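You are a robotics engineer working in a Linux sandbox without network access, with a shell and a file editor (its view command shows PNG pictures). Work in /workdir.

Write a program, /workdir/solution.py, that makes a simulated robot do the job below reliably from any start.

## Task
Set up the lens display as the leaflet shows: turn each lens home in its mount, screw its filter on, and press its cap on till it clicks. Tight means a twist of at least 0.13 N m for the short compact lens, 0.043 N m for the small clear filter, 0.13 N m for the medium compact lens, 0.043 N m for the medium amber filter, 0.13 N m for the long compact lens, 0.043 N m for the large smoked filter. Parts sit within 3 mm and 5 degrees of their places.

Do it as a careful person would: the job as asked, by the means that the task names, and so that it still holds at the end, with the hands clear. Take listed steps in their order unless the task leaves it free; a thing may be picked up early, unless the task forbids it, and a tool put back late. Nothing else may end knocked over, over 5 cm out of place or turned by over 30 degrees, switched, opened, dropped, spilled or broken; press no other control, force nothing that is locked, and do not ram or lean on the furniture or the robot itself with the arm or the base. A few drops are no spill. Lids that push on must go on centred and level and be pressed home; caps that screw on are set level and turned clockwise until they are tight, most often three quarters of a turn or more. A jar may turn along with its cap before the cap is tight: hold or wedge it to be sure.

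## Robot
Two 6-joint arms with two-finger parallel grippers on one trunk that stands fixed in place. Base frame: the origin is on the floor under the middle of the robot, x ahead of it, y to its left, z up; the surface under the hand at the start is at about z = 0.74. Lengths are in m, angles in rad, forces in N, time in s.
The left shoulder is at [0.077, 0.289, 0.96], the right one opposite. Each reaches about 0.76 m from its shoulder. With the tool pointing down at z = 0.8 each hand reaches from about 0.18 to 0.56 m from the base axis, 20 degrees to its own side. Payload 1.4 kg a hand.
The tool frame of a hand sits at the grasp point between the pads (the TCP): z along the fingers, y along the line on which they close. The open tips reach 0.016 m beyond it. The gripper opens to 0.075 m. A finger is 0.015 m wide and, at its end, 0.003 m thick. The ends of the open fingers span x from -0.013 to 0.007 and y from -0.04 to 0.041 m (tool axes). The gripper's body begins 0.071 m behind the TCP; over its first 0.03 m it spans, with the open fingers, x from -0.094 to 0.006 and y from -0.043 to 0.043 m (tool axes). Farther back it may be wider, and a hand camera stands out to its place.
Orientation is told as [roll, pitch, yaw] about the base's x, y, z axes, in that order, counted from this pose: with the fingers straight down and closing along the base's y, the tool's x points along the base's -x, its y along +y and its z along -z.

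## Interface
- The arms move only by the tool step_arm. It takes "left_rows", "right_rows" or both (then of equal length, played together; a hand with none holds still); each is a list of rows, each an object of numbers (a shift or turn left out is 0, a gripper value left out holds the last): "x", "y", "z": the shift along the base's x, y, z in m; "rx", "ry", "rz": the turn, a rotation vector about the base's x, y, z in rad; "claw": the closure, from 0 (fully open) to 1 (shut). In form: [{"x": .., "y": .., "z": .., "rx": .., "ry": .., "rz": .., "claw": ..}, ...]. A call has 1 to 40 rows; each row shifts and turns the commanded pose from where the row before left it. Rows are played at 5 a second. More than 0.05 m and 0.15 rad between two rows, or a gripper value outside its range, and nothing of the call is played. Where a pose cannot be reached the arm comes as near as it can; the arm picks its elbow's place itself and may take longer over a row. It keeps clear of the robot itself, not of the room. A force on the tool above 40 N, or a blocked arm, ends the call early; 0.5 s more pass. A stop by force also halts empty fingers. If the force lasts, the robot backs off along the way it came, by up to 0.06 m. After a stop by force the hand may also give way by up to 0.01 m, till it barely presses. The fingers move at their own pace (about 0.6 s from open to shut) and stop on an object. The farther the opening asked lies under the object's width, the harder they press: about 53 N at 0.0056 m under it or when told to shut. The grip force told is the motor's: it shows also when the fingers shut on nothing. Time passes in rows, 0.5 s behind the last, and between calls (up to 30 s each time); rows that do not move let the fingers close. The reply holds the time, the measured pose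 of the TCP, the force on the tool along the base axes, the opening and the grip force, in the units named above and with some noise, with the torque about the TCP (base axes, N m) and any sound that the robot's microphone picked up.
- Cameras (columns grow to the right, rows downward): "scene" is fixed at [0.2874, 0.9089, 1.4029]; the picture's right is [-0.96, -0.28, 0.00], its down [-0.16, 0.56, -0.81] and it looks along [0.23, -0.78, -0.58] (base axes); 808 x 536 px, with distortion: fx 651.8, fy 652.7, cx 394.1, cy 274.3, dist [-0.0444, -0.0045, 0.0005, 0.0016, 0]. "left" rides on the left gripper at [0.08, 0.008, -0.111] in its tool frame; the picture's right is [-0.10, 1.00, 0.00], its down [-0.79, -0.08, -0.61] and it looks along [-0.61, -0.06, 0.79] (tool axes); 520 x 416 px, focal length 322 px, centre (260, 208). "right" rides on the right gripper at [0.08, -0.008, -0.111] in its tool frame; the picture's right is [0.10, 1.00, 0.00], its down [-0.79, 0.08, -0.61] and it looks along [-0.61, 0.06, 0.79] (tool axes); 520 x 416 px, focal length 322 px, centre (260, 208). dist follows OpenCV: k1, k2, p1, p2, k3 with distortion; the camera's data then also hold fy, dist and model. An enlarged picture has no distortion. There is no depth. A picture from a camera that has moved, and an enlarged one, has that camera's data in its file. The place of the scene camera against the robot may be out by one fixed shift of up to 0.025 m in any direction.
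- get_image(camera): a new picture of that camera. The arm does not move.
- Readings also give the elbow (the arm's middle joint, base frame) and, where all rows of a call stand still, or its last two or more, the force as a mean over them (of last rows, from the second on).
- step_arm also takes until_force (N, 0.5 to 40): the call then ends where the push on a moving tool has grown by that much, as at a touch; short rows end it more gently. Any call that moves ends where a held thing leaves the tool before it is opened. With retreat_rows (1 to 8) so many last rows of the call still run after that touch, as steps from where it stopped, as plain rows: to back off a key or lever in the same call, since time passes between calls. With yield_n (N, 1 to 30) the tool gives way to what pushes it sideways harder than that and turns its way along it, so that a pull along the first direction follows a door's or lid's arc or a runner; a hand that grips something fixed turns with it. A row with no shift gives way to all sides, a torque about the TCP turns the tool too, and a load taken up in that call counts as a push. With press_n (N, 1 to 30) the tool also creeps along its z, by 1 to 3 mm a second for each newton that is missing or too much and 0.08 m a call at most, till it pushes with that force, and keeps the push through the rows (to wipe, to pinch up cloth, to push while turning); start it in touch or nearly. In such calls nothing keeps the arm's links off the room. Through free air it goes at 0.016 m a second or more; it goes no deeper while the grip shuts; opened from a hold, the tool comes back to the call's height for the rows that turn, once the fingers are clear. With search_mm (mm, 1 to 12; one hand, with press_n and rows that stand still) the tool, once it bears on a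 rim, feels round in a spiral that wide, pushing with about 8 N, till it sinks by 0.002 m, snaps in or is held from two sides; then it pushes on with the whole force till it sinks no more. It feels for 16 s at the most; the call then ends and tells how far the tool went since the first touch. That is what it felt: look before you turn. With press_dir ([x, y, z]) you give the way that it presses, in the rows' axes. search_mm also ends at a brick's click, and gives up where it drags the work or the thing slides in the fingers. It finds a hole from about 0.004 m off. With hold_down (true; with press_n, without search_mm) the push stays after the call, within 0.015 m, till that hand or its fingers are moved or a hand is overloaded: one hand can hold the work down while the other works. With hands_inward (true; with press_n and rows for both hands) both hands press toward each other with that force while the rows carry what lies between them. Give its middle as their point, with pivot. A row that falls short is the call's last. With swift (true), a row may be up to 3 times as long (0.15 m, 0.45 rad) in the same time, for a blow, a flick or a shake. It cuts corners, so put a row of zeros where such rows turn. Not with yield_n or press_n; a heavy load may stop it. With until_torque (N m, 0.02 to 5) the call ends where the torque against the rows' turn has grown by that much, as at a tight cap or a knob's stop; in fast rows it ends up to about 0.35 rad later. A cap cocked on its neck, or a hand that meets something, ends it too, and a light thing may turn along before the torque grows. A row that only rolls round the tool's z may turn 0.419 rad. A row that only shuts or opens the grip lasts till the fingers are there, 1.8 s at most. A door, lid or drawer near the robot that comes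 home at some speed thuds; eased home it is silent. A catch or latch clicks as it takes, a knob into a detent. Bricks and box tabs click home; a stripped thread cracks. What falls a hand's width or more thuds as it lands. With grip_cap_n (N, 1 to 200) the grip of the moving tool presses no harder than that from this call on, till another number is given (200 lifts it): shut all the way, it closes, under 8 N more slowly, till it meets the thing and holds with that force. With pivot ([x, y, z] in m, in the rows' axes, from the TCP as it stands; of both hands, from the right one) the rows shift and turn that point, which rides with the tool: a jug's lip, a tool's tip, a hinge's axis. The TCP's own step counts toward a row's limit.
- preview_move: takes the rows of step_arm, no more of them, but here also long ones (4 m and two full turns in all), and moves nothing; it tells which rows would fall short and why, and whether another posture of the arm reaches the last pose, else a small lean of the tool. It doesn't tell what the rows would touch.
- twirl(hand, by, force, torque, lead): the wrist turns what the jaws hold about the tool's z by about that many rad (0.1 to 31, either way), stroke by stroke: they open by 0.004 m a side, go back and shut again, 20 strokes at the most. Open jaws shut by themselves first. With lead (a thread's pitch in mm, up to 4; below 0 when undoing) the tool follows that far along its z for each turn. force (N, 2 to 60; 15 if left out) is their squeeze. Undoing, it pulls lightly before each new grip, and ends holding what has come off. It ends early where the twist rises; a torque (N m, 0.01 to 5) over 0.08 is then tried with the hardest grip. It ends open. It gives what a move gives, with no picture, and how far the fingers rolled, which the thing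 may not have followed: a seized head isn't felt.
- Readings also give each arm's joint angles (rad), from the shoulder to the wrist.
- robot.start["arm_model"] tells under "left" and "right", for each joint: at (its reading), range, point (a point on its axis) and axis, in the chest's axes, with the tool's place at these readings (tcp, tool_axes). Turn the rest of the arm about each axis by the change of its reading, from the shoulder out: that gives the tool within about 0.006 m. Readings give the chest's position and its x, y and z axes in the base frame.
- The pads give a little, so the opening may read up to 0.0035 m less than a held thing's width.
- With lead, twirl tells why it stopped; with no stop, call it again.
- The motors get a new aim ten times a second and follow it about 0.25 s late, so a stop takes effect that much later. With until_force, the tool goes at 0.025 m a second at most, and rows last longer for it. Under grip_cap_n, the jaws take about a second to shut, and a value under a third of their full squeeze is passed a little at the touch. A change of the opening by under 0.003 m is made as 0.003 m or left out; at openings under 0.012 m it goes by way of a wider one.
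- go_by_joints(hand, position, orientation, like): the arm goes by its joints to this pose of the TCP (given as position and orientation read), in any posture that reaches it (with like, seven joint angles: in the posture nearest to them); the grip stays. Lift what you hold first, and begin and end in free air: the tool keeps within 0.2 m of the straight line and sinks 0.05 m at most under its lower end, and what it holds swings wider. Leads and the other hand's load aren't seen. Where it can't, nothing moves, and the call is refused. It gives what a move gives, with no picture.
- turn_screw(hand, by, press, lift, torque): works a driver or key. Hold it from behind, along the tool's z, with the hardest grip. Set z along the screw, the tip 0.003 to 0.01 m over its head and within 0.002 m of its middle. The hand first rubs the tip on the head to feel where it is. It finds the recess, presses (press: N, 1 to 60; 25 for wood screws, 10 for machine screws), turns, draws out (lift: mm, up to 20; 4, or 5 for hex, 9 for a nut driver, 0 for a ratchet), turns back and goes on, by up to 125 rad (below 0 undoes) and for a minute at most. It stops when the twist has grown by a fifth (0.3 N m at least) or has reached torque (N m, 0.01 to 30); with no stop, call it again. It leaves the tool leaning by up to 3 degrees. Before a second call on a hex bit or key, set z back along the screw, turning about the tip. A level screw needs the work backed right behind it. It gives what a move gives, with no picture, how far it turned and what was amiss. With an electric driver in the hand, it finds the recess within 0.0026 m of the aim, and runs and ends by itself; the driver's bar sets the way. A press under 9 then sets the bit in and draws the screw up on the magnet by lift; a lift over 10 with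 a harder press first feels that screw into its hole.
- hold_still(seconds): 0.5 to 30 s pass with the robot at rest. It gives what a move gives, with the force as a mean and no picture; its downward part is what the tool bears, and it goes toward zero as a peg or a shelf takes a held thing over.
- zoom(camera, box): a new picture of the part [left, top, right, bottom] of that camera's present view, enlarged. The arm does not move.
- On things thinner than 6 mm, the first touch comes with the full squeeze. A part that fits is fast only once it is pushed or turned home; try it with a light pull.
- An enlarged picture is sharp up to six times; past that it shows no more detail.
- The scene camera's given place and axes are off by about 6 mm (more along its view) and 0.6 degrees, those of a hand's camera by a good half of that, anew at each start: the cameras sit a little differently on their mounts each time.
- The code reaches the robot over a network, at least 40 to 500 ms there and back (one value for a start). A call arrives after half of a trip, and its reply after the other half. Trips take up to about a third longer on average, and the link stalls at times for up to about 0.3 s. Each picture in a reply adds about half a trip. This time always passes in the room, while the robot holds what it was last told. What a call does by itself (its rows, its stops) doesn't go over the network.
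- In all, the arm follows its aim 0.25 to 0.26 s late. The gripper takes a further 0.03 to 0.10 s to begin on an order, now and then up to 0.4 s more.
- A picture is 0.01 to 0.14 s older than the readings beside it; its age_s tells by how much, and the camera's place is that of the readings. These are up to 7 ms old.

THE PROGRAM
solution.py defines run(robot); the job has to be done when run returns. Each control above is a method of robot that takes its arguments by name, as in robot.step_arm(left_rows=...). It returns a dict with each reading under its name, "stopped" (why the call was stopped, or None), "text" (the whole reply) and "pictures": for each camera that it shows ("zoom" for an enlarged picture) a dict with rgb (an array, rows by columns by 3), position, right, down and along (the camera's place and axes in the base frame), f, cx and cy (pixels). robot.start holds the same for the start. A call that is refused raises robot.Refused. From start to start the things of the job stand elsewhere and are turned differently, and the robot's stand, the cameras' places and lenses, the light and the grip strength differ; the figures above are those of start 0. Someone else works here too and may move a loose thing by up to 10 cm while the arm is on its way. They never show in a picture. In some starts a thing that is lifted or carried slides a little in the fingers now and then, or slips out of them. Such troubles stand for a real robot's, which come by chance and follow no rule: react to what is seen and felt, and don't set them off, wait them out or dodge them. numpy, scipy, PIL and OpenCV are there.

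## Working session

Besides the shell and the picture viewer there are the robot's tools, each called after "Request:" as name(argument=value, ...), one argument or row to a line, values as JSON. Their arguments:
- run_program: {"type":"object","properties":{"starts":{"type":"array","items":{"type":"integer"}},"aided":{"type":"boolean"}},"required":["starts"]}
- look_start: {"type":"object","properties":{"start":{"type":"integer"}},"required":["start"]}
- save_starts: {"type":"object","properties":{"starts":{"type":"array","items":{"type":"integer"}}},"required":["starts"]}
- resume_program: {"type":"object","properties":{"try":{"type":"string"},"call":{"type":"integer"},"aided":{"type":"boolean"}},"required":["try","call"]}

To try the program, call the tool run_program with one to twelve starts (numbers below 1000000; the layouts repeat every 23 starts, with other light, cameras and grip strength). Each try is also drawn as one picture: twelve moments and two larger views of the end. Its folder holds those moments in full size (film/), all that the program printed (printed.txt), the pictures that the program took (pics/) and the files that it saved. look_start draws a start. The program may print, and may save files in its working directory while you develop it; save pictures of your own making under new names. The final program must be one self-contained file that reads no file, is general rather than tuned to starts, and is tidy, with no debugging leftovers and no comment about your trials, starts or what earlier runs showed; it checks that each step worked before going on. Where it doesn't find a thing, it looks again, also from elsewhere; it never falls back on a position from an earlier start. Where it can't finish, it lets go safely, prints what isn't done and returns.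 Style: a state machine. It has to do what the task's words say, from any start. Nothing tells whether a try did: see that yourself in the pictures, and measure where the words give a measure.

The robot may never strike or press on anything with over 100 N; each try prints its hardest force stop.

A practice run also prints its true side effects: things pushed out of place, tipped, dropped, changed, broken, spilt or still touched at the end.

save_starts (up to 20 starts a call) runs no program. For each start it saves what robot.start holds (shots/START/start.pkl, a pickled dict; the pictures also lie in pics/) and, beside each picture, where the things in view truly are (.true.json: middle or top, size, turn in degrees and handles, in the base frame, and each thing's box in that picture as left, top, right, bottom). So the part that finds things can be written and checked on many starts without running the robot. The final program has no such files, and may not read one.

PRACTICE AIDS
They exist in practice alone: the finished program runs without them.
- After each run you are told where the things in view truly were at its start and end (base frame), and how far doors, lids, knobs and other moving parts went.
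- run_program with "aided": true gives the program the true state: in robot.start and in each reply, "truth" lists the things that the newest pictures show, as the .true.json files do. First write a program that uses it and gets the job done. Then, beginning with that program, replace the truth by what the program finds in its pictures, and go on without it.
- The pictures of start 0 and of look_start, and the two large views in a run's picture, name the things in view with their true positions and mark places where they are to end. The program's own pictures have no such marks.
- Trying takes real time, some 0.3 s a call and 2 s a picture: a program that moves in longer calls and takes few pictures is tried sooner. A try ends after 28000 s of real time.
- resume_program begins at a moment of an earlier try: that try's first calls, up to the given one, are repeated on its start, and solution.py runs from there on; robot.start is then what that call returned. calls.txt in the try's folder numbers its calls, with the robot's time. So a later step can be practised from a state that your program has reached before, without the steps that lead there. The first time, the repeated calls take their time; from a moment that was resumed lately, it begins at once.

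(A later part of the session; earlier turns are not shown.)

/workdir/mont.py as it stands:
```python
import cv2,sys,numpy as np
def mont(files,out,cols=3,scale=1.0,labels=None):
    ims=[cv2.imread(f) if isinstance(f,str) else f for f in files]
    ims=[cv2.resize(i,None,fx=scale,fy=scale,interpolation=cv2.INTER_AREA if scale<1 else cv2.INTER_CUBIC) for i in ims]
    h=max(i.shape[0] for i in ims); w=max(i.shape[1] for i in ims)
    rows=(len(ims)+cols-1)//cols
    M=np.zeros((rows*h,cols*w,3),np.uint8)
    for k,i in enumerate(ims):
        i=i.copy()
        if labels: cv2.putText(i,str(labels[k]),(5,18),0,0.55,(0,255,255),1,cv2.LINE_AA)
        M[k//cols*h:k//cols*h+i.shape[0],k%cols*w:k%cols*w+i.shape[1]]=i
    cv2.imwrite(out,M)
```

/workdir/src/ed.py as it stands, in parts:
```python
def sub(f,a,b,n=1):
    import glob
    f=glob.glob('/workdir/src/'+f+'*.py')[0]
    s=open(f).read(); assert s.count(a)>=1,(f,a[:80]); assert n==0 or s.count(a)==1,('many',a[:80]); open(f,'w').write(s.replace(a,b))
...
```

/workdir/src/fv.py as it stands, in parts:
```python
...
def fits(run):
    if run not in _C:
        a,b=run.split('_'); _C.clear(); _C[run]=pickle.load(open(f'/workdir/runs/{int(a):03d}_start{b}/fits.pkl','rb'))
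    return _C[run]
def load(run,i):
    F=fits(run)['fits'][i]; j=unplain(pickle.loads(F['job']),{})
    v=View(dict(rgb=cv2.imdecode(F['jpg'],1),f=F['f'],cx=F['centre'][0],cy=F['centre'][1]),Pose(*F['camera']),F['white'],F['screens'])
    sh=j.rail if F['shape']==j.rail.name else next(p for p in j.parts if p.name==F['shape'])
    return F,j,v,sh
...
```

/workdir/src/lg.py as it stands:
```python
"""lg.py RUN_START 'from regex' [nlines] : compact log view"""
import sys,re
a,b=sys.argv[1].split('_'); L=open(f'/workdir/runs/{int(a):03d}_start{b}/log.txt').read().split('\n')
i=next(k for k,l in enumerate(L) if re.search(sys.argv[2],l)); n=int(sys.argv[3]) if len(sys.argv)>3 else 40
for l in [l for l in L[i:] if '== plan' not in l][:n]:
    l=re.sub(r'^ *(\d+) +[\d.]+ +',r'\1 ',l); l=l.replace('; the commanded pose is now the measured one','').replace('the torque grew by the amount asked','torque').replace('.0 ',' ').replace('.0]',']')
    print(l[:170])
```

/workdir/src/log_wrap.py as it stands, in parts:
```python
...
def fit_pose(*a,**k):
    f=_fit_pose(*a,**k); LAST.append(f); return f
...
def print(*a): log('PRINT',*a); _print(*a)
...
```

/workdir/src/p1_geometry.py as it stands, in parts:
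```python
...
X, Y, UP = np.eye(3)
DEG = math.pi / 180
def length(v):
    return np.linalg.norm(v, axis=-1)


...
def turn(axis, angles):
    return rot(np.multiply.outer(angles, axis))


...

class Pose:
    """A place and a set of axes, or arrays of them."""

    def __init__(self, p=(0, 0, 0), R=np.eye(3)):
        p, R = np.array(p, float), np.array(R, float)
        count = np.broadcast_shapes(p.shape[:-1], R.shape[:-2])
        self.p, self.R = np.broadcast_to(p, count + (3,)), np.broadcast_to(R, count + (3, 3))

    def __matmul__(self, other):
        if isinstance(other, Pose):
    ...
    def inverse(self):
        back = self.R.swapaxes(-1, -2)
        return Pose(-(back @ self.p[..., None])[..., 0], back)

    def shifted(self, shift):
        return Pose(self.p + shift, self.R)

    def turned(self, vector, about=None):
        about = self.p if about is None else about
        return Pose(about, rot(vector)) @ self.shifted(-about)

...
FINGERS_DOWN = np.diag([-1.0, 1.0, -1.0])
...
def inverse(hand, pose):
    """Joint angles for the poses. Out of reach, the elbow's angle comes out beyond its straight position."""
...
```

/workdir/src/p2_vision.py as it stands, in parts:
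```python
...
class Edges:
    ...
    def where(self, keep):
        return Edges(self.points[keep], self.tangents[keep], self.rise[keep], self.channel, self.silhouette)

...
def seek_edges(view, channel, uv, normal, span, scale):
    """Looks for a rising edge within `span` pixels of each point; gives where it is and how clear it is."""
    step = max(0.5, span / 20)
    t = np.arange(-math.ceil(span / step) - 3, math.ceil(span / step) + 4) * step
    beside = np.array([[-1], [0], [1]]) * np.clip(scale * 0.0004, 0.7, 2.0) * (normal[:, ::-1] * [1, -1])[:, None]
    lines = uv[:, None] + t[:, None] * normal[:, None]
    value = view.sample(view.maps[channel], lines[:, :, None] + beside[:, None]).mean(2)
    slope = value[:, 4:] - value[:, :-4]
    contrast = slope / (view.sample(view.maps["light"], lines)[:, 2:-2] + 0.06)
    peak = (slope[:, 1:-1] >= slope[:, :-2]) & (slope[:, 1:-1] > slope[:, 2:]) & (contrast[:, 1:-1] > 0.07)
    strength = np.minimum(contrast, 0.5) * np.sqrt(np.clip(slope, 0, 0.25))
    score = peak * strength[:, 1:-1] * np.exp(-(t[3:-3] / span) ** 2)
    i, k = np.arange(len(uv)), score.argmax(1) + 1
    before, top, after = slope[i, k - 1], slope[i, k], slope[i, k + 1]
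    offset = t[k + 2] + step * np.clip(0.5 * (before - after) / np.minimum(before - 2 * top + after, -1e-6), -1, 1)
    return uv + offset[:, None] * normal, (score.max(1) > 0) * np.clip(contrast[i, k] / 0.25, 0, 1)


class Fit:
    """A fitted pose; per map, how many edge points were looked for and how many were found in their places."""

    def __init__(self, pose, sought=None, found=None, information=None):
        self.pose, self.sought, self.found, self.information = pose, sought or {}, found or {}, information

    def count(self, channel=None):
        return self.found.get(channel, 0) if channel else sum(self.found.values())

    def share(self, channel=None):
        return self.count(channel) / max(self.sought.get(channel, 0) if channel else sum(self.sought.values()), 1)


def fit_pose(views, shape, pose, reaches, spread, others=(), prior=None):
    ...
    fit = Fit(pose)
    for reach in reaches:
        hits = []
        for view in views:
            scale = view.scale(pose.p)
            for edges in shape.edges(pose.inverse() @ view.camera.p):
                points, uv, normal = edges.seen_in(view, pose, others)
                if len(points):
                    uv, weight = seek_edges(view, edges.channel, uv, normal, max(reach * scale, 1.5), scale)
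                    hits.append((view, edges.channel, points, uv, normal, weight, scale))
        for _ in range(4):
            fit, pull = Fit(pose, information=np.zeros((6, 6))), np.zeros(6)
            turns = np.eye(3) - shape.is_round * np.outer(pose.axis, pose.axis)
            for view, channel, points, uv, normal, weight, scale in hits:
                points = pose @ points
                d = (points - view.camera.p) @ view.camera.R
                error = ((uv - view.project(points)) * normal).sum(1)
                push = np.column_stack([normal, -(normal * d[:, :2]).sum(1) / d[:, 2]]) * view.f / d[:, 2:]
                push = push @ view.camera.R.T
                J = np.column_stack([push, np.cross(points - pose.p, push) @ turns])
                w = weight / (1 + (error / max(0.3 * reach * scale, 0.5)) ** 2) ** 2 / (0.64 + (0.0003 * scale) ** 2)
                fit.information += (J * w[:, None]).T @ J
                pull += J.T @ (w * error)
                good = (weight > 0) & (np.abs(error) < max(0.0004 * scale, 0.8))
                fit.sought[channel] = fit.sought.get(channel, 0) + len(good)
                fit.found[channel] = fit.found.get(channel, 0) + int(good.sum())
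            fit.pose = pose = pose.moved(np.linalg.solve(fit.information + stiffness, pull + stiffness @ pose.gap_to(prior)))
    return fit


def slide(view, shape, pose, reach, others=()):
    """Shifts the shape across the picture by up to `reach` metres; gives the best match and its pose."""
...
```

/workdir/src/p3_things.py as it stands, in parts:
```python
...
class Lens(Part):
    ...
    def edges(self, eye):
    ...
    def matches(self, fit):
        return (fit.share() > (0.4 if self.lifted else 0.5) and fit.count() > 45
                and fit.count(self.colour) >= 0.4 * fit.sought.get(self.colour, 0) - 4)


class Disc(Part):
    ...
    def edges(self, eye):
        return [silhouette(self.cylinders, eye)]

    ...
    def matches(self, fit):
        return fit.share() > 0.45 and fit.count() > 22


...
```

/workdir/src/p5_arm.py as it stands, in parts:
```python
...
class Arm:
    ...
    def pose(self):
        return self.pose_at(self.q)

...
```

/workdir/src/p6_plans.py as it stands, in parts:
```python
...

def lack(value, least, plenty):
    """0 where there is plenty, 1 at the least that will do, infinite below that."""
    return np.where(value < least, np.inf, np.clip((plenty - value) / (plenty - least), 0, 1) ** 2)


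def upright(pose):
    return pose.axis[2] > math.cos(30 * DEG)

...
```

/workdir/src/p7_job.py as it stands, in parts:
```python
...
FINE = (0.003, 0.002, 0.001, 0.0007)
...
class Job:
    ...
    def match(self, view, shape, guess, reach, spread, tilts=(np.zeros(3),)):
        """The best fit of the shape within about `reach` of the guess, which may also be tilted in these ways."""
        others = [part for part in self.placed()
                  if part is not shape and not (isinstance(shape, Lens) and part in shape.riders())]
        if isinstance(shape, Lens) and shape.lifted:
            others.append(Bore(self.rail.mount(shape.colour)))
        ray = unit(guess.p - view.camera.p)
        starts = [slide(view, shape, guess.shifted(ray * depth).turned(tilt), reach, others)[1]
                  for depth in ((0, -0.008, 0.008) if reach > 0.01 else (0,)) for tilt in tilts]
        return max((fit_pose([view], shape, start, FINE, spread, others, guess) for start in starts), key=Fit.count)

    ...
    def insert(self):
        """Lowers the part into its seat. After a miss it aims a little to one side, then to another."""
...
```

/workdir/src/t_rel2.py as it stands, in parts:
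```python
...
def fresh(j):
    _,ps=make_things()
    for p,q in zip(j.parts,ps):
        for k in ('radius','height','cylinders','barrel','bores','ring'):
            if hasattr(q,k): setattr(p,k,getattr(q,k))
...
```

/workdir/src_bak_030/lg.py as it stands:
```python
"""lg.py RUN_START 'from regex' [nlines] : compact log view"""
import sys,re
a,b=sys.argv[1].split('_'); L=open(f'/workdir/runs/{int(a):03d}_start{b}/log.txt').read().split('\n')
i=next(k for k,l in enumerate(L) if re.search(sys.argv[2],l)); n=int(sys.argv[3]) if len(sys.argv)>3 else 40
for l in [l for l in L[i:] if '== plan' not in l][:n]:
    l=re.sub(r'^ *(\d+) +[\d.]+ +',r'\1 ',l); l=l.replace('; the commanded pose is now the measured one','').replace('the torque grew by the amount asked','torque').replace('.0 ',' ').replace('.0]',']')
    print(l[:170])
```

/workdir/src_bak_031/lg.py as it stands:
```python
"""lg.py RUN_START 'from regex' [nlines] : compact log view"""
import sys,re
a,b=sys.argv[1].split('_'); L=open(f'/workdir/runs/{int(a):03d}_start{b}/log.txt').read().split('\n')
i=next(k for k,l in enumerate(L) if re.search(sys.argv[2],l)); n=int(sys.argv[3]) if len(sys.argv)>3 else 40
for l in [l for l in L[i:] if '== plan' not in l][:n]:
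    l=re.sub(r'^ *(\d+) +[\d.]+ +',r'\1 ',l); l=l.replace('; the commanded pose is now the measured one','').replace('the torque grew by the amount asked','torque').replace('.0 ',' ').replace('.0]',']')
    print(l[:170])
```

View /workdir/runs/032_start14/film/07_804s.png

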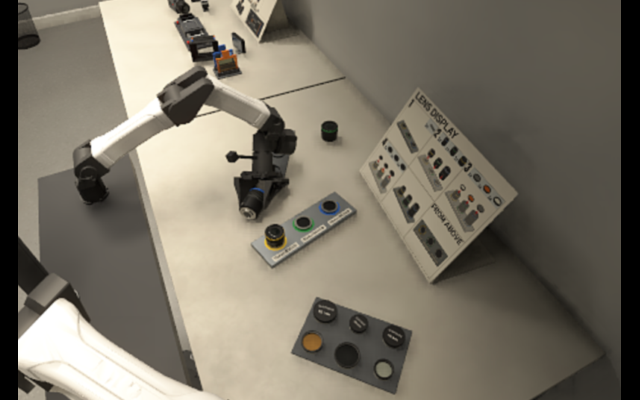

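```bash
cd /workdir/src; f(){ python lg.py $1 "$2" $3 | grep -v "still moving" | cut -c1-170; echo; }; grep -v "still moving" ../runs/032_start18/log.txt | awk '$1>=420 && $1<=900' | cut -c1-5,12-170
```

```text
 427      match#19 long lens  OK 0.77 85 d [0.5 0.2 -1.5] tilt 0.2
 429      settle [-0.7 -0.4 4.9] -> [-0.7 -0.4 4.9] rot 0.2 calls 0
 432      lower [0.3 0.5 5.3] rot 0.2 calls 3 
 434  == plan long lens left [691.5 268.3 767.0] true [658.0 264.0 769.0] tilt 90 yaw -179.0
 434  == roll long lens left [691.5 268.3 767.0] true [658.0 264.0 769.0] tilt 90 yaw -179.0
 444      match#20 long lens  OK 0.71 68 d [0.7 -11.6 -12.9] tilt 4.3
 447      settle [0.3 1.0 8.0] -> [-2.0 -0.6 -0.0] rot 0.4 calls 1
 451      lower [1.0 -0.5 0.5] rot 0.3 calls 4 
 453  == plan long lens left [667.5 254.8 755.4] true [644.0 264.0 769.0] tilt 90 yaw 1.0
 453  == roll long lens left [667.5 254.8 755.4] true [644.0 264.0 769.0] tilt 90 yaw 1.0
 463      match#21 long lens  OK 0.65 74 d [-9.6 8.8 9.6] tilt 4.7
 465      settle [-1.2 -1.4 4.8] -> [-1.2 -1.4 4.8] rot 0.2 calls 0
 471      lower [2.4 -0.4 -5.1] rot 0.6 calls 6 
 473  == plan long lens left [638.7 263.7 763.7] true [612.0 264.0 769.0] tilt 90 yaw 1.0
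 483      search#22 long lens [621.2 264.4 769.0][ 0.   -1.   -0.01] true [612.0 264.0 769.0] tilt 90 yaw 1.0
 483  PRINT long lens: no arm can take it where it is
 483  == recover long lens left [621.2 264.4 769.0] true [612.0 264.0 769.0] tilt 90 yaw 1.0
 486  == find long lens left [621.2 264.4 769.0] true [612.0 264.0 769.0] tilt 90 yaw 1.0
 496      search#23 long lens [622.1 263.9 766.5][ 0.   -1.   -0.01] true [612.0 264.0 769.0] tilt 90 yaw 1.0
 496  == plan long lens left [622.1 263.9 766.5] true [612.0 264.0 769.0] tilt 90 yaw 1.0
 496     move left lean -90 cost 5.6 [520.0 219.0 769.0][0. 1. 0.] spots 58
 496  == pick long lens left [622.1 263.9 766.5] true [612.0 264.0 769.0] tilt 90 yaw 1.0
 506      match#24 long lens  OK 0.92 197 d [-0.2 0.1 1.8] tilt 0.9
 507      settle [0.1 -0.8 1.3] -> [0.1 -0.8 1.3] rot 0.2 calls 0
 516      match#25 long lens  OK 0.90 188 d [0.6 -0.9 0.4] tilt 0.1
 518      settle [-2.2 1.0 3.6] -> [-0.6 -0.2 0.8] rot 0.2 calls 2
 519      grip [57.2] 31.1 moved [-2.0 0.2 -1.6]
 520  == set_down long lens left [622.1 263.1 769.0] true [604.0 263.0 807.0] tilt 90 yaw 1.0
 530      match#26 long lens held OK 0.95 150 d [1.8 -0.1 0.9] tilt 0.2
 535      lower [-1.6 1.6 -2.7] rot 0.5 calls 4 true [508.0 180.0 769.0] tilt 90 yaw -179.0
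 538  == plan long lens left [518.2 181.6 769.5] true [515.0 180.0 769.0] tilt 90 yaw -179.0
 538     move left lean 50 cost 4.4 [320.0 -60.0 818.0][0. 0. 1.] spots 56
 538  == pick long lens left [518.2 181.6 769.5] true [515.0 180.0 769.0] tilt 90 yaw -179.0
 548      match#27 long lens  OK 0.96 194 d [6.4 -1.3 1.0] tilt 0.6
 549      settle [-1.5 2.2 -0.7] -> [-1.5 2.2 -0.7] rot 0.4 calls 0
 558      match#28 long lens  OK 0.89 173 d [-1.0 -2.8 0.6] tilt 0.7
 559      settle [2.1 4.1 3.5] -> [1.1 0.3 1.0] rot 0.3 calls 1
 560      grip [57.5] 30.2 moved [-0.5 -0.2 -0.3]
 561  == set_down long lens left [523.9 177.5 770.5] true [512.0 180.0 811.0] tilt 90 yaw -179.0
 571      match#29 long lens held OK 0.93 100 d [0.9 0.0 -0.1] tilt 1.3
 575      lower [1.5 -0.8 4.3] rot 0.5 calls 3 true [311.0 -57.0 779.0] tilt 0 yaw -5.0
 578  == plan long lens left [321.2 -60.6 786.3] true [311.0 -57.0 779.0] tilt 0 yaw -5.0
 578     move left lean 40 cost 1.0 seat spots 54
 578  == pick long lens left [321.2 -60.6 786.3] true [311.0 -57.0 779.0] tilt 0 yaw -5.0
 588      match#30 long lens  OK 0.93 168 d [-1.9 5.7 -8.8] tilt 0.8
 589      settle [0.2 -0.7 0.6] -> [0.2 -0.7 0.6] rot 0.1 calls 0
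 598      match#31 long lens  OK 0.89 183 d [-0.1 -1.0 0.2] tilt 0.7
 599      settle [-2.5 2.9 1.3] -> [0.1 0.2 -0.2] rot 0.4 calls 1
 600      grip [57.1] 30.3 moved [-0.1 -1.8 0.6]
 601  == insert long lens left [319.0 -55.5 777.8] true [308.0 -52.0 821.0] tilt 1 yaw -5.0
 603      sync moved [-6.3 3.2 -28.7] lead [-0.3 -0.5 -2.4 -2.2 -0.6 -0.4] [-0.2 -4.3 -0.1 -4.  -0.5 -0.3]
 611      match#32 long lens held FAIL 0.23 31 d [0.3 0.3 3.3] tilt 1.6
 619      match#33 long lens held OK 0.89 117 d [0.2 0.6 0.5] tilt 0.7
 620        ! stopped in row 2 (left hand): the arm was blocked; the commanded pose is now the measured one []
 628      match#34 lens display rail  OK 0.90 75 d [-1.4 -0.7 -1.1] tilt 0.2
 637      match#35 lens display rail  OK 1.00 36 d [-0.5 -0.5 -0.2] tilt 0.1
 668  PRINT long lens: the hand does not get to its place
 668  == recover long lens left [608.0 42.1 802.9] true [601.0 40.0 802.0] tilt 2 yaw 16.0
 669  == set_down long lens left [602.9 43.9 807.0] true [591.0 44.0 807.0] tilt 6 yaw 16.0
 671      sync moved [6.0 0.1 18.9] lead [-0.1 -4.   0.5 -2.9  0.9  0.3] [-0.1 -1.8 -0.1 -1.8  0.6  0.3]
 679      match#36 long lens held OK 1.00 140 d [-0.3 -0.1 0.6] tilt 1.4
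 684      lower [-1.8 -1.0 -5.0] rot 0.3 calls 4 true [551.0 178.0 779.0] tilt 1 yaw 35.0
 687  == plan long lens left [558.3 179.0 777.0] true [551.0 177.0 779.0] tilt 0 yaw 35.0
 687     move left lean 40 cost 1.0 seat spots 56
 687  == pick long lens left [558.3 179.0 777.0] true [551.0 177.0 779.0] tilt 0 yaw 35.0
 697      match#37 long lens  OK 0.94 203 d [0.8 0.7 -0.7] tilt 1.0
 699      settle [-3.6 0.6 -2.0] -> [0.5 0.1 0.5] rot 0.3 calls 1
 708      match#38 long lens  OK 0.93 201 d [0.0 -2.3 0.7] tilt 0.9
 709      settle [-2.2 2.7 1.5] -> [1.2 -1.1 1.2] rot 0.3 calls 1
 710      grip [57.5] 29.8 moved [-0.0 -0.2 0.0]
 711        ! stopped in row 7 (left hand): the held thing left the tool; the commanded pose is now the measured one []
 711  PRINT long lens: it is not in the fingers
 711  == recover long lens left [558.7 177.7 777.0] true [544.0 178.0 779.0] tilt 0 yaw 35.0
 714  == find long lens left [565.5 175.1 833.4] true [544.0 178.0 779.0] tilt 0 yaw 35.0
 724      search#39 long lens [552.8 179.3 778.2][ 0.   -0.01  1.  ] true [544.0 178.0 779.0] tilt 0 yaw 35.0
 724  == plan long lens left [552.8 179.3 778.2] true [544.0 178.0 779.0] tilt 0 yaw 35.0
 724     move left lean 40 cost 1.0 seat spots 56
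 724  == pick long lens left [552.8 179.3 778.2] true [544.0 178.0 779.0] tilt 0 yaw 35.0
 734      match#40 long lens  OK 0.96 205 d [-1.0 1.6 -1.6] tilt 0.9
 735      settle [-1.2 0.6 -0.7] -> [-1.2 0.6 -0.7] rot 0.2 calls 0
 744      match#41 long lens  OK 0.92 196 d [0.1 -2.5 0.5] tilt 0.9
 745      settle [-2.0 3.5 1.8] -> [0.5 -0.8 1.6] rot 0.4 calls 1
 746      grip [57.5] 30.9 moved [0.3 -0.2 -0.8]
 747  == insert long lens left [551.7 178.5 777.0] true [538.0 179.0 818.0] tilt 2 yaw 35.0
 757      match#42 long lens held OK 0.95 135 d [0.3 0.1 1.4] tilt 0.8
 766      match#43 lens display rail  FAIL 1.00 2 d [0.4 3.2 -2.0] tilt 0.0
 766  PRINT long lens: its seat is not to be seen
 766  == recover long lens left [609.9 38.6 841.8] true [600.0 37.0 841.0] tilt 1 yaw 25.0
 767  == set_down long lens left [604.9 41.4 855.3] true [594.0 40.0 854.0] tilt 1 yaw 25.0
 777      match#44 long lens held OK 0.99 140 d [-0.6 0.2 0.0] tilt 0.1
 784      lower [-0.1 -0.9 -4.7] rot 0.2 calls 6 true [552.0 178.0 779.0] tilt 1 yaw 35.0
 787  == find_display long lens left [559.9 179.1 777.3] true [553.0 177.0 779.0] tilt 0 yaw 35.0
 800  == find long lens left [559.9 179.1 777.3] true [553.0 177.0 779.0] tilt 0 yaw 35.0
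 810      search#45 long lens [561.6 179.3 778.3][ 0.01 -0.    1.  ] true [553.0 177.0 779.0] tilt 0 yaw 35.0
 810  == plan long lens left [561.6 179.3 778.3] true [553.0 177.0 779.0] tilt 0 yaw 35.0
 810     move left lean 40 cost 1.0 seat spots 56
 810  == pick long lens left [561.6 179.3 778.3] true [553.0 177.0 779.0] tilt 0 yaw 35.0
 820      match#46 long lens  OK 0.94 201 d [-1.5 0.3 -1.9] tilt 0.9
 821      settle [-1.9 1.1 -0.5] -> [-1.9 1.1 -0.5] rot 0.3 calls 0
 830      match#47 long lens  OK 0.89 192 d [0.0 -2.7 0.7] tilt 0.8
 833      settle [-2.6 3.0 0.8] -> [-1.2 0.3 -1.6] rot 0.3 calls 3
 834      grip [57.5] 29.3 moved [0.5 1.8 0.0]
 835  == insert long lens left [559.9 177.1 777.0] true [547.0 179.0 818.0] tilt 2 yaw 35.0
 837      sync moved [3.8 -2.5 -4.5] lead [ 0.2 -0.8 -1.5 -2.9  0.4  0.2] [ 0.2 -2.3  0.2 -2.5  0.4  0.2]
 845      match#48 long lens held OK 0.95 136 d [0.3 0.7 0.5] tilt 0.7
 854      match#49 lens display rail  FAIL 0.75 9 d [0.9 0.5 -0.4] tilt 0.0
 854  PRINT long lens: its seat is not to be seen
 854  == recover long lens left [611.0 41.9 841.5] true [601.0 40.0 841.0] tilt 1 yaw 25.0
 855  == set_down long lens left [605.2 44.8 854.2] true [595.0 43.0 852.0] tilt 1 yaw 25.0
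 865      match#50 long lens held OK 1.00 143 d [-0.3 -0.4 -0.2] tilt 0.0
 870      lower [-0.3 0.5 -4.8] rot 0.3 calls 4 true [552.0 179.0 779.0] tilt 1 yaw 36.0
 873  == find_display long lens left [559.7 180.4 777.2] true [552.0 178.0 779.0] tilt 0 yaw 36.0
 875      sync moved [1.7 -0.9 -0.6] lead [ 0.2  1.3 -1.3  0.6  0.4  0.6] [ 0.2  0.6 -0.3  0.2  0.4  0.5]
 888  == find long lens left [559.7 180.4 777.2] true [552.0 178.0 779.0] tilt 0 yaw 36.0
 898      search#51 long lens [561.1 181.0 778.4][ 0.01 -0.    1.  ] true [552.0 178.0 779.0] tilt 0 yaw 36.0
 898  == plan long lens left [561.1 181.0 778.4] true [552.0 178.0 779.0] tilt 0 yaw 36.0
 898     move left lean 40 cost 1.0 seat spots 56
 898  == pick long lens left [561.1 181.0 778.4] true [552.0 178.0 779.0] tilt 0 yaw 36.0
```

```bash
cd /workdir/src; cat > tr.py <<'E'
from dv import *
np.set_printoptions(precision=1,suppress=True,linewidth=200)
run,st=sys.argv[1].split('_'); lo,hi=map(int,sys.argv[2:4])
D=pickle.load(open(f'/workdir/runs/{int(run):03d}_start{st}/fits.pkl','rb'))
for t in D['trace']:
    if lo<=t['n']<=hi and t['pos'] is not None:
        T=Pose(t['pos'],turn(UP,t['ori'][2])@turn(Y,t['ori'][1])@turn(X,t['ori'][0])@FINGERS_DOWN); q=inverse(t['hand'],T)
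        print(t['n'],t['call'][:8],t['clock'],T.p*1000,'q',q/DEG,'prev aim',t['aim']/DEG,'F',t['F'])
E
python tr.py 32_18 600 634; sed -n 601,604p ../runs/032_start18/calls.txt | cut -c1-600; grep -h "sync moved" ../runs/032_*/log.txt | wc -l; grep -h "sync moved" ../runs/032_*/log.txt | awk '{split($0,a,/[][]/); split(a[2],b," "); if (b[1]^2+b[2]^2+b[3]^2>64) print}'
```

```text
600 step_arm 703.7 [319.4 -42.6 787. ] q [ 52.8  29.6 120.1  -5.2  91.4   6.1] prev aim [ 52.5  30.2 119.7  -5.9  91.5   5.7] F [-1.5, 1.0, 2.0]
601 step_arm 705.8 [316.7 -38.5 829.6] q [ 52.6  22.9 117.5   5.2  91.2   6.1] prev aim [ 52.5  30.2 119.7  -5.9  91.5   5.7] F [-0.2, 0.0, -2.7]
602 step_arm 709.3 [615.   39.5 842.2] q [24.3 72.8 24.  51.1 86.5 -0.8] prev aim [ 52.6  21.3 116.1   4.4  91.5   5.8] F [-2.4, 1.4, -1.7]
603 go_by_jo 710.3 [608.   43.  814.4] q [24.2 76.5 21.8 52.9 86.4 -0.9] prev aim [24.  72.2 21.7 48.8 85.9 -1.2] F [3.0, -1.8, -3.4]
605 hold_sti 711.8 [616.7  39.2 833.2] q [24.2 75.2 21.1 51.9 86.5 -0.8] prev aim [24.  72.2 21.7 48.8 85.9 -1.2] F [2.4, -0.9, -3.8]
607 hold_sti 713.3 [618.4  38.4 834.3] q [24.2 75.4 20.6 51.7 86.4 -0.9] prev aim [24.  72.2 21.7 48.8 85.9 -1.2] F [3.3, -0.4, -3.0]
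609 hold_sti 714.8 [617.9  39.1 832. ] q [24.2 75.7 20.5 51.8 86.5 -0.9] prev aim [24.  72.2 21.7 48.8 85.9 -1.2] F [3.0, -0.4, -3.1]
611 hold_sti 716.3 [617.9  39.1 832.1] q [24.2 75.7 20.4 51.9 86.5 -0.9] prev aim [24.  72.2 21.7 48.8 85.9 -1.2] F [1.7, -1.7, -2.2]
613 hold_sti 717.9 [617.9  39.2 832.1] q [24.2 75.6 20.6 51.8 86.5 -0.9] prev aim [24.  72.2 21.7 48.8 85.9 -1.2] F [1.8, -1.0, -2.9]
615 hold_sti 719.5 [617.9  39.3 832.2] q [24.2 75.6 20.6 51.8 86.5 -0.9] prev aim [24.  72.2 21.7 48.8 85.9 -1.2] F [1.7, -0.6, -3.5]
617 hold_sti 721.0 [617.9  39.3 832.3] q [24.2 75.5 20.7 51.8 86.5 -0.8] prev aim [24.  72.2 21.7 48.8 85.9 -1.2] F [1.7, -0.7, -2.8]
619 hold_sti 722.5 [617.9  39.4 832.4] q [24.2 75.5 20.7 51.7 86.5 -0.8] prev aim [24.  72.2 21.7 48.8 85.9 -1.2] F [1.3, -0.2, -2.0]
620 step_arm 724.8 [620.   47.5 866.2] q [23.4 56.6 53.7 28.9 86.4 -0.9] prev aim [24.  72.2 21.7 48.8 85.9 -1.2] F [-3.6, 1.9, -1.2]
622 hold_sti 726.4 [615.4  49.6 868.3] q [23.4 56.2 53.4 30.9 86.5 -0.8] prev aim [23.4 56.6 53.7 28.9 86.4 -0.9] F [-6.0, 2.5, 3.1]
624 hold_sti 727.9 [579.1  65.7 818.6] q [23.4 58.7 55.8 37.  86.6 -0.8] prev aim [23.4 56.6 53.7 28.9 86.4 -0.9] F [-7.0, 3.6, -3.4]
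626 hold_sti 729.4 [603.6  54.9 837.1] q [23.4 58.8 53.4 32.9 86.5 -0.8] prev aim [23.4 56.6 53.7 28.9 86.4 -0.9] F [-1.8, 0.4, -2.0]
628 hold_sti 730.9 [603.7  54.8 837.1] q [23.4 58.9 53.3 33.  86.5 -0.8] prev aim [23.4 56.6 53.7 28.9 86.4 -0.9] F [-2.5, 1.3, -2.1]
629 step_arm 732.4 [603.7  48.1 811.3] q [23.9 62.5 51.8 31.8 86.5 -0. ] prev aim [23.4 56.6 53.7 28.9 86.4 -0.9] F [-2.3, 1.8, -1.3]
631 hold_sti 733.9 [603.8  48.1 811.3] q [23.9 62.6 51.8 31.8 86.5 -0. ] prev aim [24.1 60.4 53.9 27.7 86.1  0.4] F [-1.8, 1.5, -0.9]
633 hold_sti 735.4 [603.8  48.  811.3] q [23.9 62.6 51.8 31.8 86.5  0. ] prev aim [24.1 60.4 53.9 27.7 86.1  0.4] F [-0.8, 1.1, -0.4]
601 705.8 s step_arm
602 709.3 s step_arm
603 710.3 s go_by_joints
604 710.5 s zoom
80
1324 1795.2     sync moved [-2.4 -2.4 -11.1] lead [ 0.2 -0.6  2.  -1.   0.4  0.2] [ 0.2 -1.2  0.6 -0.6  0.4  0.2]
1449 1829.6     sync moved [5.8 3.4 13.3] lead [-0.  -0.4 -1.6  0.1 -0.4 -0.3] [ 0.  -0.4  0.8 -0.4 -0.2 -0.1]
1783 1732.0     sync moved [5.3 -2.0 7.9] lead [-0.1  1.8 -3.7  1.1 -0.1  0.5] [-0.1  0.7 -0.3  0.  -0.2  0.4]
1823 1763.8     sync moved [5.3 -3.1 5.9] lead [ 0.3 -0.9 -1.5 -1.3 -0.2  0.4] [ 0.2 -1.  -0.5 -0.5 -0.3  0.3]
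 603  710.3     sync moved [-6.3 3.2 -28.7] lead [-0.3 -0.5 -2.4 -2.2 -0.6 -0.4] [-0.2 -4.3 -0.1 -4.  -0.5 -0.3]
 671  772.2     sync moved [6.0 0.1 18.9] lead [-0.1 -4.   0.5 -2.9  0.9  0.3] [-0.1 -1.8 -0.1 -1.8  0.6  0.3]
 923 1022.7     sync moved [-3.7 1.3 -23.7] lead [ 0.3 -1.2 -0.2 -3.3  0.4  0.4] [ 0.2 -4.8  2.5 -4.9  0.4  0.3]
1702 2003.1     sync moved [0.9 -0.9 -12.2] lead [ 0.3 -0.8  1.5 -1.7  0.3  0.5] [ 0.3 -3.   2.9 -1.8  0.3  0.5]
1785 2081.3     sync moved [-3.8 2.4 -19.3] lead [ 0.3 -0.6  1.  -1.5 -0.4  0.4] [ 0.3 -3.4  1.9 -2.2 -0.3  0.4]
 437  462.6     sync moved [-8.5 -11.3 13.4] lead [ 3.6 -2.5 -2.7  4.8  2.   4. ] [ 0.2 -0.5 -0.7  0.5  0.3  0.3]
 460  485.1     sync moved [-1.8 0.9 -10.8] lead [-0.2 -0.6  0.8 -1.3 -0.2  0. ] [-0.1 -0.9 -0.9 -0.3 -0.1  0.1]
1117 1357.2     sync moved [2.6 2.6 9.7] lead [ 0.2 -0.7 -1.3 -0.4  0.7  0.4] [ 0.2 -0.6  0.2 -0.8  0.6  0.3]
1159 1393.8     sync moved [4.4 2.0 10.0] lead [-0.2 -0.9 -2.4  0.6  0.4 -0.2] [-0.  -0.8 -0.9  0.4  0.5 -0.1]
 649  601.5     sync moved [-2.4 -2.4 -9.2] lead [ 0.3 -0.7  2.8 -1.5  0.2  0.1] [ 0.3 -0.5  0.5 -0.4  0.2  0.1]
1301 1338.0     sync moved [7.4 -2.0 3.6] lead [-0.   0.4 -0.4 -2.   0.1 -0.2] [ 0.1 -0.3  1.2 -1.1  0.2 -0.2]
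```

```bash
cd /workdir/src; grep -v "still moving" ../runs/032_start18/log.txt | awk '$1>=920 && $1<=985' | cut -c1-5,12-170;  grep -B12 "does not show from close" ../runs/032_start9/log.txt | grep -v "still moving" | cut -c1-150; python fv.py 32_18:34,35,43,49,55,56
```

```text
 920      grip [57.5] 30.0 moved [0.9 -1.6 0.6]
 921  == insert long lens left [559.4 178.6 777.2] true [546.0 180.0 818.0] tilt 2 yaw 36.0
 923      sync moved [-3.7 1.3 -23.7] lead [ 0.3 -1.2 -0.2 -3.3  0.4  0.4] [ 0.2 -4.8  2.5 -4.9  0.4  0.3]
 931      match#54 long lens held OK 0.97 125 d [3.8 -1.0 5.0] tilt 0.7
 940      match#55 lens display rail  OK 0.81 26 d [0.9 0.6 0.5] tilt 0.0
 949      match#56 lens display rail  OK 0.90 82 d [0.1 0.0 -0.1] tilt 0.1
 952      settle [-2.6 1.6 -0.4] -> [-0.6 0.4 -1.3] rot 0.2 calls 2
 956      lower [-1.3 0.8 -0.1] rot 0.2 calls 4 true [602.0 41.0 797.0] tilt 0 yaw 25.0
 959  == tighten long lens left [611.7 42.2 797.4] true [602.0 41.0 797.0] tilt 0 yaw 25.0
 969      match#57 long lens  OK 0.88 166 d [-2.0 -2.0 0.4] tilt 0.7
 978      match#58 long lens  OK 0.92 163 d [2.3 1.3 0.5] tilt 0.7
 981      settle [-4.1 0.0 5.5] -> [-0.8 0.4 -0.3] rot 0.3 calls 3
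 982      grip [57.6] 19.7 moved [-0.2 -0.2 -3.3]
 984      stroke 59 of 60 lean 40 off [-0.7 0.9 -5.0] T [-0.08, 0.07, 0.11] F [-0.5, 0.3, 2.2] gap [57.6]
 483  452.2     match#23 lens display rail  OK 0.87 75 d [-2.8 -0.1 1.4] tilt 0.3
 492  457.7     match#24 lens display rail  FAIL 0.93 13 d [-0.7 -1.0 -0.1] tilt 0.0
 500  462.3     match#25 lens display rail  FAIL 0.93 13 d [-0.9 -1.9 -0.1] tilt 0.0
 500  462.3 PRINT long lens: its seat does not show from close by
```

View /workdir/v/a.png

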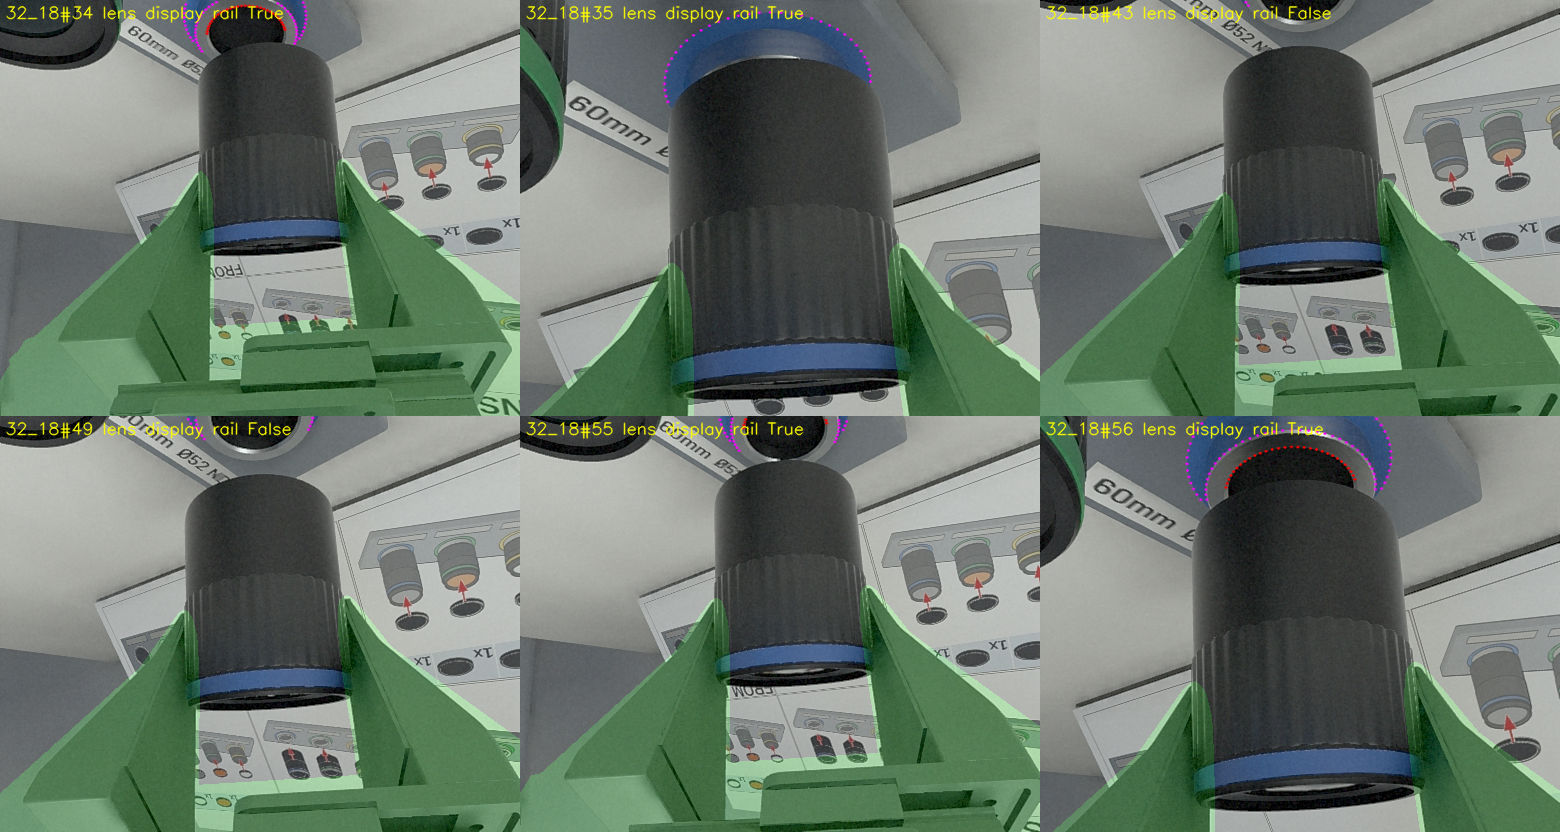

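```bash
cd /workdir/src; mkdir -p ../src_bak_032 && cp p?_*.py log_wrap.py ../src_bak_032/; cat ed.py; cat > /tmp/e1.py <<'E'
import sys; sys.path.insert(0,'/workdir/src')
from ed import *
# ---- geometry
sub('p1','''class Pose:
''','''def lack(value, least, plenty):
    """0 where there is plenty, 1 at the least that will do, infinite below that."""
    return np.where(value < least, np.inf, np.clip((plenty - value) / (plenty - least), 0, 1) ** 2)


class Pose:
''')
sub('p6','''def lack(value, least, plenty):
    """0 where there is plenty, 1 at the least that will do, infinite below that."""
    return np.where(value < least, np.inf, np.clip((plenty - value) / (plenty - least), 0, 1) ** 2)


''','')
# ---- vision: strength of a fit
sub('p2','''    return uv + offset[:, None] * normal, (score.max(1) > 0) * np.clip(contrast[i, k] / 0.25, 0, 1)''',
'''    return uv + offset[:, None] * normal, (score.max(1) > 0) * np.clip(contrast[i, k] / 0.25, 0, 1.5)''')
sub('p2','''    """A fitted pose; per map, how many edge points were looked for and how many were found in their places."""

    def __init__(self, pose, sought=None, found=None, information=None):
        self.pose, self.sought, self.found, self.information = pose, sought or {}, found or {}, information
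''','''    """A fitted pose; per map, how many edge points were looked for and how many were found in their places.

    `strength` counts the found points by how clear they are, so that an outline outweighs faint lines.
    """

    def __init__(self, pose):
        self.pose, self.sought, self.found = pose, {}, {}
        self.strength, self.information = 0, np.zeros((6, 6))
''')
sub('p2','''                    uv, weight = seek_edges(view, edges.channel, uv, normal, max(reach * scale, 1.5), scale)
                    hits.append((view, edges.channel, points, uv, normal, weight, scale))''',
'''                    uv, clarity = seek_edges(view, edges.channel, uv, normal, max(reach * scale, 1.5), scale)
                    hits.append((view, edges.channel, points, uv, normal, clarity, scale))''')
sub('p2','fit, pull = Fit(pose, information=np.zeros((6, 6))), np.zeros(6)','fit, pull = Fit(pose), np.zeros(6)')
sub('p2','for view, channel, points, uv, normal, weight, scale in hits:','for view, channel, points, uv, normal, clarity, scale in hits:')
sub('p2','''                w = weight / (1 + (error / max(0.3 * reach * scale, 0.5)) ** 2) ** 2 / (0.64 + (0.0003 * scale) ** 2)
                fit.information += (J * w[:, None]).T @ J
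                pull += J.T @ (w * error)
                good = (weight > 0) & (np.abs(error) < max(0.0004 * scale, 0.8))
''','''                weight = np.minimum(clarity, 1) / (0.64 + (0.0003 * scale) ** 2)
                weight /= (1 + (error / max(0.3 * reach * scale, 0.5)) ** 2) ** 2
                fit.information += (J * weight[:, None]).T @ J
                pull += J.T @ (weight * error)
                good = (clarity > 0) & (np.abs(error) < max(0.0004 * scale, 0.8))
                fit.strength += (clarity[good] ** 2).sum()
''')
sub('p7','''        starts = [slide(view, shape, guess.shifted(ray * depth).turned(tilt), reach, others)[1]
                  for depth in ((0, -0.008, 0.008) if reach > 0.01 else (0,)) for tilt in tilts]
        return max((fit_pose([view], shape, start, FINE, spread, others, guess) for start in starts), key=Fit.count)''',
'''        depths = (0, -0.008, 0.008, -0.016, 0.016)[:1 if reach < 0.01 else 3 if len(tilts) > 1 else 5]
        starts = [slide(view, shape, guess.shifted(ray * depth).turned(tilt), reach, others)[1]
                  for depth in depths for tilt in tilts]
        return max((fit_pose([view], shape, start, FINE, spread, others, guess) for start in starts),
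                   key=lambda fit: fit.strength)''')
E
python /tmp/e1.py; cat fv.py; cat > t27.py <<'E'
from t_rel2 import *
for run in sys.argv[1:]:
    FF=fits(run)['fits']; n=0; t0=time.time()
    for i,F in enumerate(FF):
        if F['kind']!='match' or i>110: continue
        F,j,v,sh=load(run,i); fresh(j); tilts=(np.zeros(3),)
        if np.ndim(F['spread'])==2:
            tilts=np.outer((0,-3,3) if F['reach']<0.01 else (0,-4,4,-12,12,-24,24),j.arm.pose.R[:,1])*DEG
        f=j.match(v,sh,Pose(*F['guess']),F['reach'],F['spread'],tilts); n+=1
        d=(f.pose.p-F['fit'][0])*1000
        if length(d)>1.2 or sh.matches(f)!=F['ok']: print(run,i,sh.name,F['reach'],F['ok'],sh.matches(f),'%.2f %d'%(f.share(),f.count()),d,flush=True)
    print(run,n,'%.0fs'%(time.time()-t0),flush=True)
E
(python t27.py 32_8 32_14 32_1 32_6 > /tmp/a.txt 2>&1 &) ; python t27.py 32_9 32_18 32_0 32_5; sleep 20; cat /tmp/a.txt
```

```text
def sub(f,a,b,n=1):
    import glob
    f=glob.glob('/workdir/src/'+f+'*.py')[0]
    s=open(f).read(); assert s.count(a)>=1,(f,a[:80]); assert n==0 or s.count(a)==1,('many',a[:80]); open(f,'w').write(s.replace(a,b))
def between(f,a,b,new):
    import glob
    f=glob.glob('/workdir/src/'+f+'*.py')[0]
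    s=open(f).read(); i=s.index(a); k=s.index(b,i+1) if b else len(s); open(f,'w').write(s[:i]+new+s[k:])
"""fv.py RUN idx,idx,... [cols] : draws logged fits"""
from dv import *
import zlib
def unplain(o,memo):
    if id(o) in memo: return memo[id(o)]
    if isinstance(o,dict) and '__cls' in o:
        x=object.__new__(globals()[o['__cls']]); memo[id(o)]=x
        for k,v in o.items():
            if k!='__cls': setattr(x,k,unplain(v,memo))
        return x
    if isinstance(o,list): return [unplain(x,memo) for x in o]
    if isinstance(o,tuple): return tuple(unplain(x,memo) for x in o)
    return o
_C={}
def fits(run):
    if run not in _C:
        a,b=run.split('_'); _C.clear(); _C[run]=pickle.load(open(f'/workdir/runs/{int(a):03d}_start{b}/fits.pkl','rb'))
    return _C[run]
def load(run,i):
    F=fits(run)['fits'][i]; j=unplain(pickle.loads(F['job']),{})
    v=View(dict(rgb=cv2.imdecode(F['jpg'],1),f=F['f'],cx=F['centre'][0],cy=F['centre'][1]),Pose(*F['camera']),F['white'],F['screens'])
    sh=j.rail if F['shape']==j.rail.name else next(p for p in j.parts if p.name==F['shape'])
    return F,j,v,sh
def state(run,n,st): return unplain(pickle.loads(fits(run)['snap'][n,st]),{})
if __name__=='__main__':
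    ims=[];lab=[]; raw='raw' in sys.argv
    for a in sys.argv[1:]:
        if ':' not in a: continue
        run,idx=a.split(':')
        for i in idx.split(','):
            F,j,v,sh=load(run,int(i)); oth=[p for p in j.parts if p.pose is not None and not (isinstance(sh,Lens) and p in sh.riders())]
            im=draw(v,[] if F['fit'] is None or raw else [(sh,Pose(*F['fit']))],others=oth,blind=not raw)
            ims.append(cv2.resize(im,(520,416))); lab.append(f"{run}#{i} {F['shape']} {F['ok']}")
    mont(ims,'../v/a.png',min(3,len(ims)),1.0,lab)
32_9 73 6s
32_18 20 long lens 0.025 True True 0.68 67 [ 5.  -2.  -2.6]
32_18 21 long lens 0.025 True True 0.80 88 [-8.4  3.5  5.1]
32_18 110 small cap 0.005 True True 0.87 71 [-1.6  2.2  1. ]
32_18 103 9s
32_0 20 long lens 0.025 True True 0.94 92 [-3.2 -1.6  1.7]
32_0 107 8s
32_5 20 long lens 0.025 True True 0.76 80 [-2.3 -2.2  0.8]
32_5 67 5s
32_8 23 long lens 0.025 True True 0.85 97 [ 1.  -0.4 -2.7]
32_8 47 smoked filter 0.025 True True 0.89 71 [-2.  -0.1  1.8]
32_8 64 large cap 0.025 True True 0.88 71 [-12.2  -2.5  15.2]
32_8 75 6s
32_14 77 6s
32_1 93 7s
32_6 53 medium cap 0.025 True True 0.87 81 [ 2.4  0.7 -0.4]
32_6 64 5s
```

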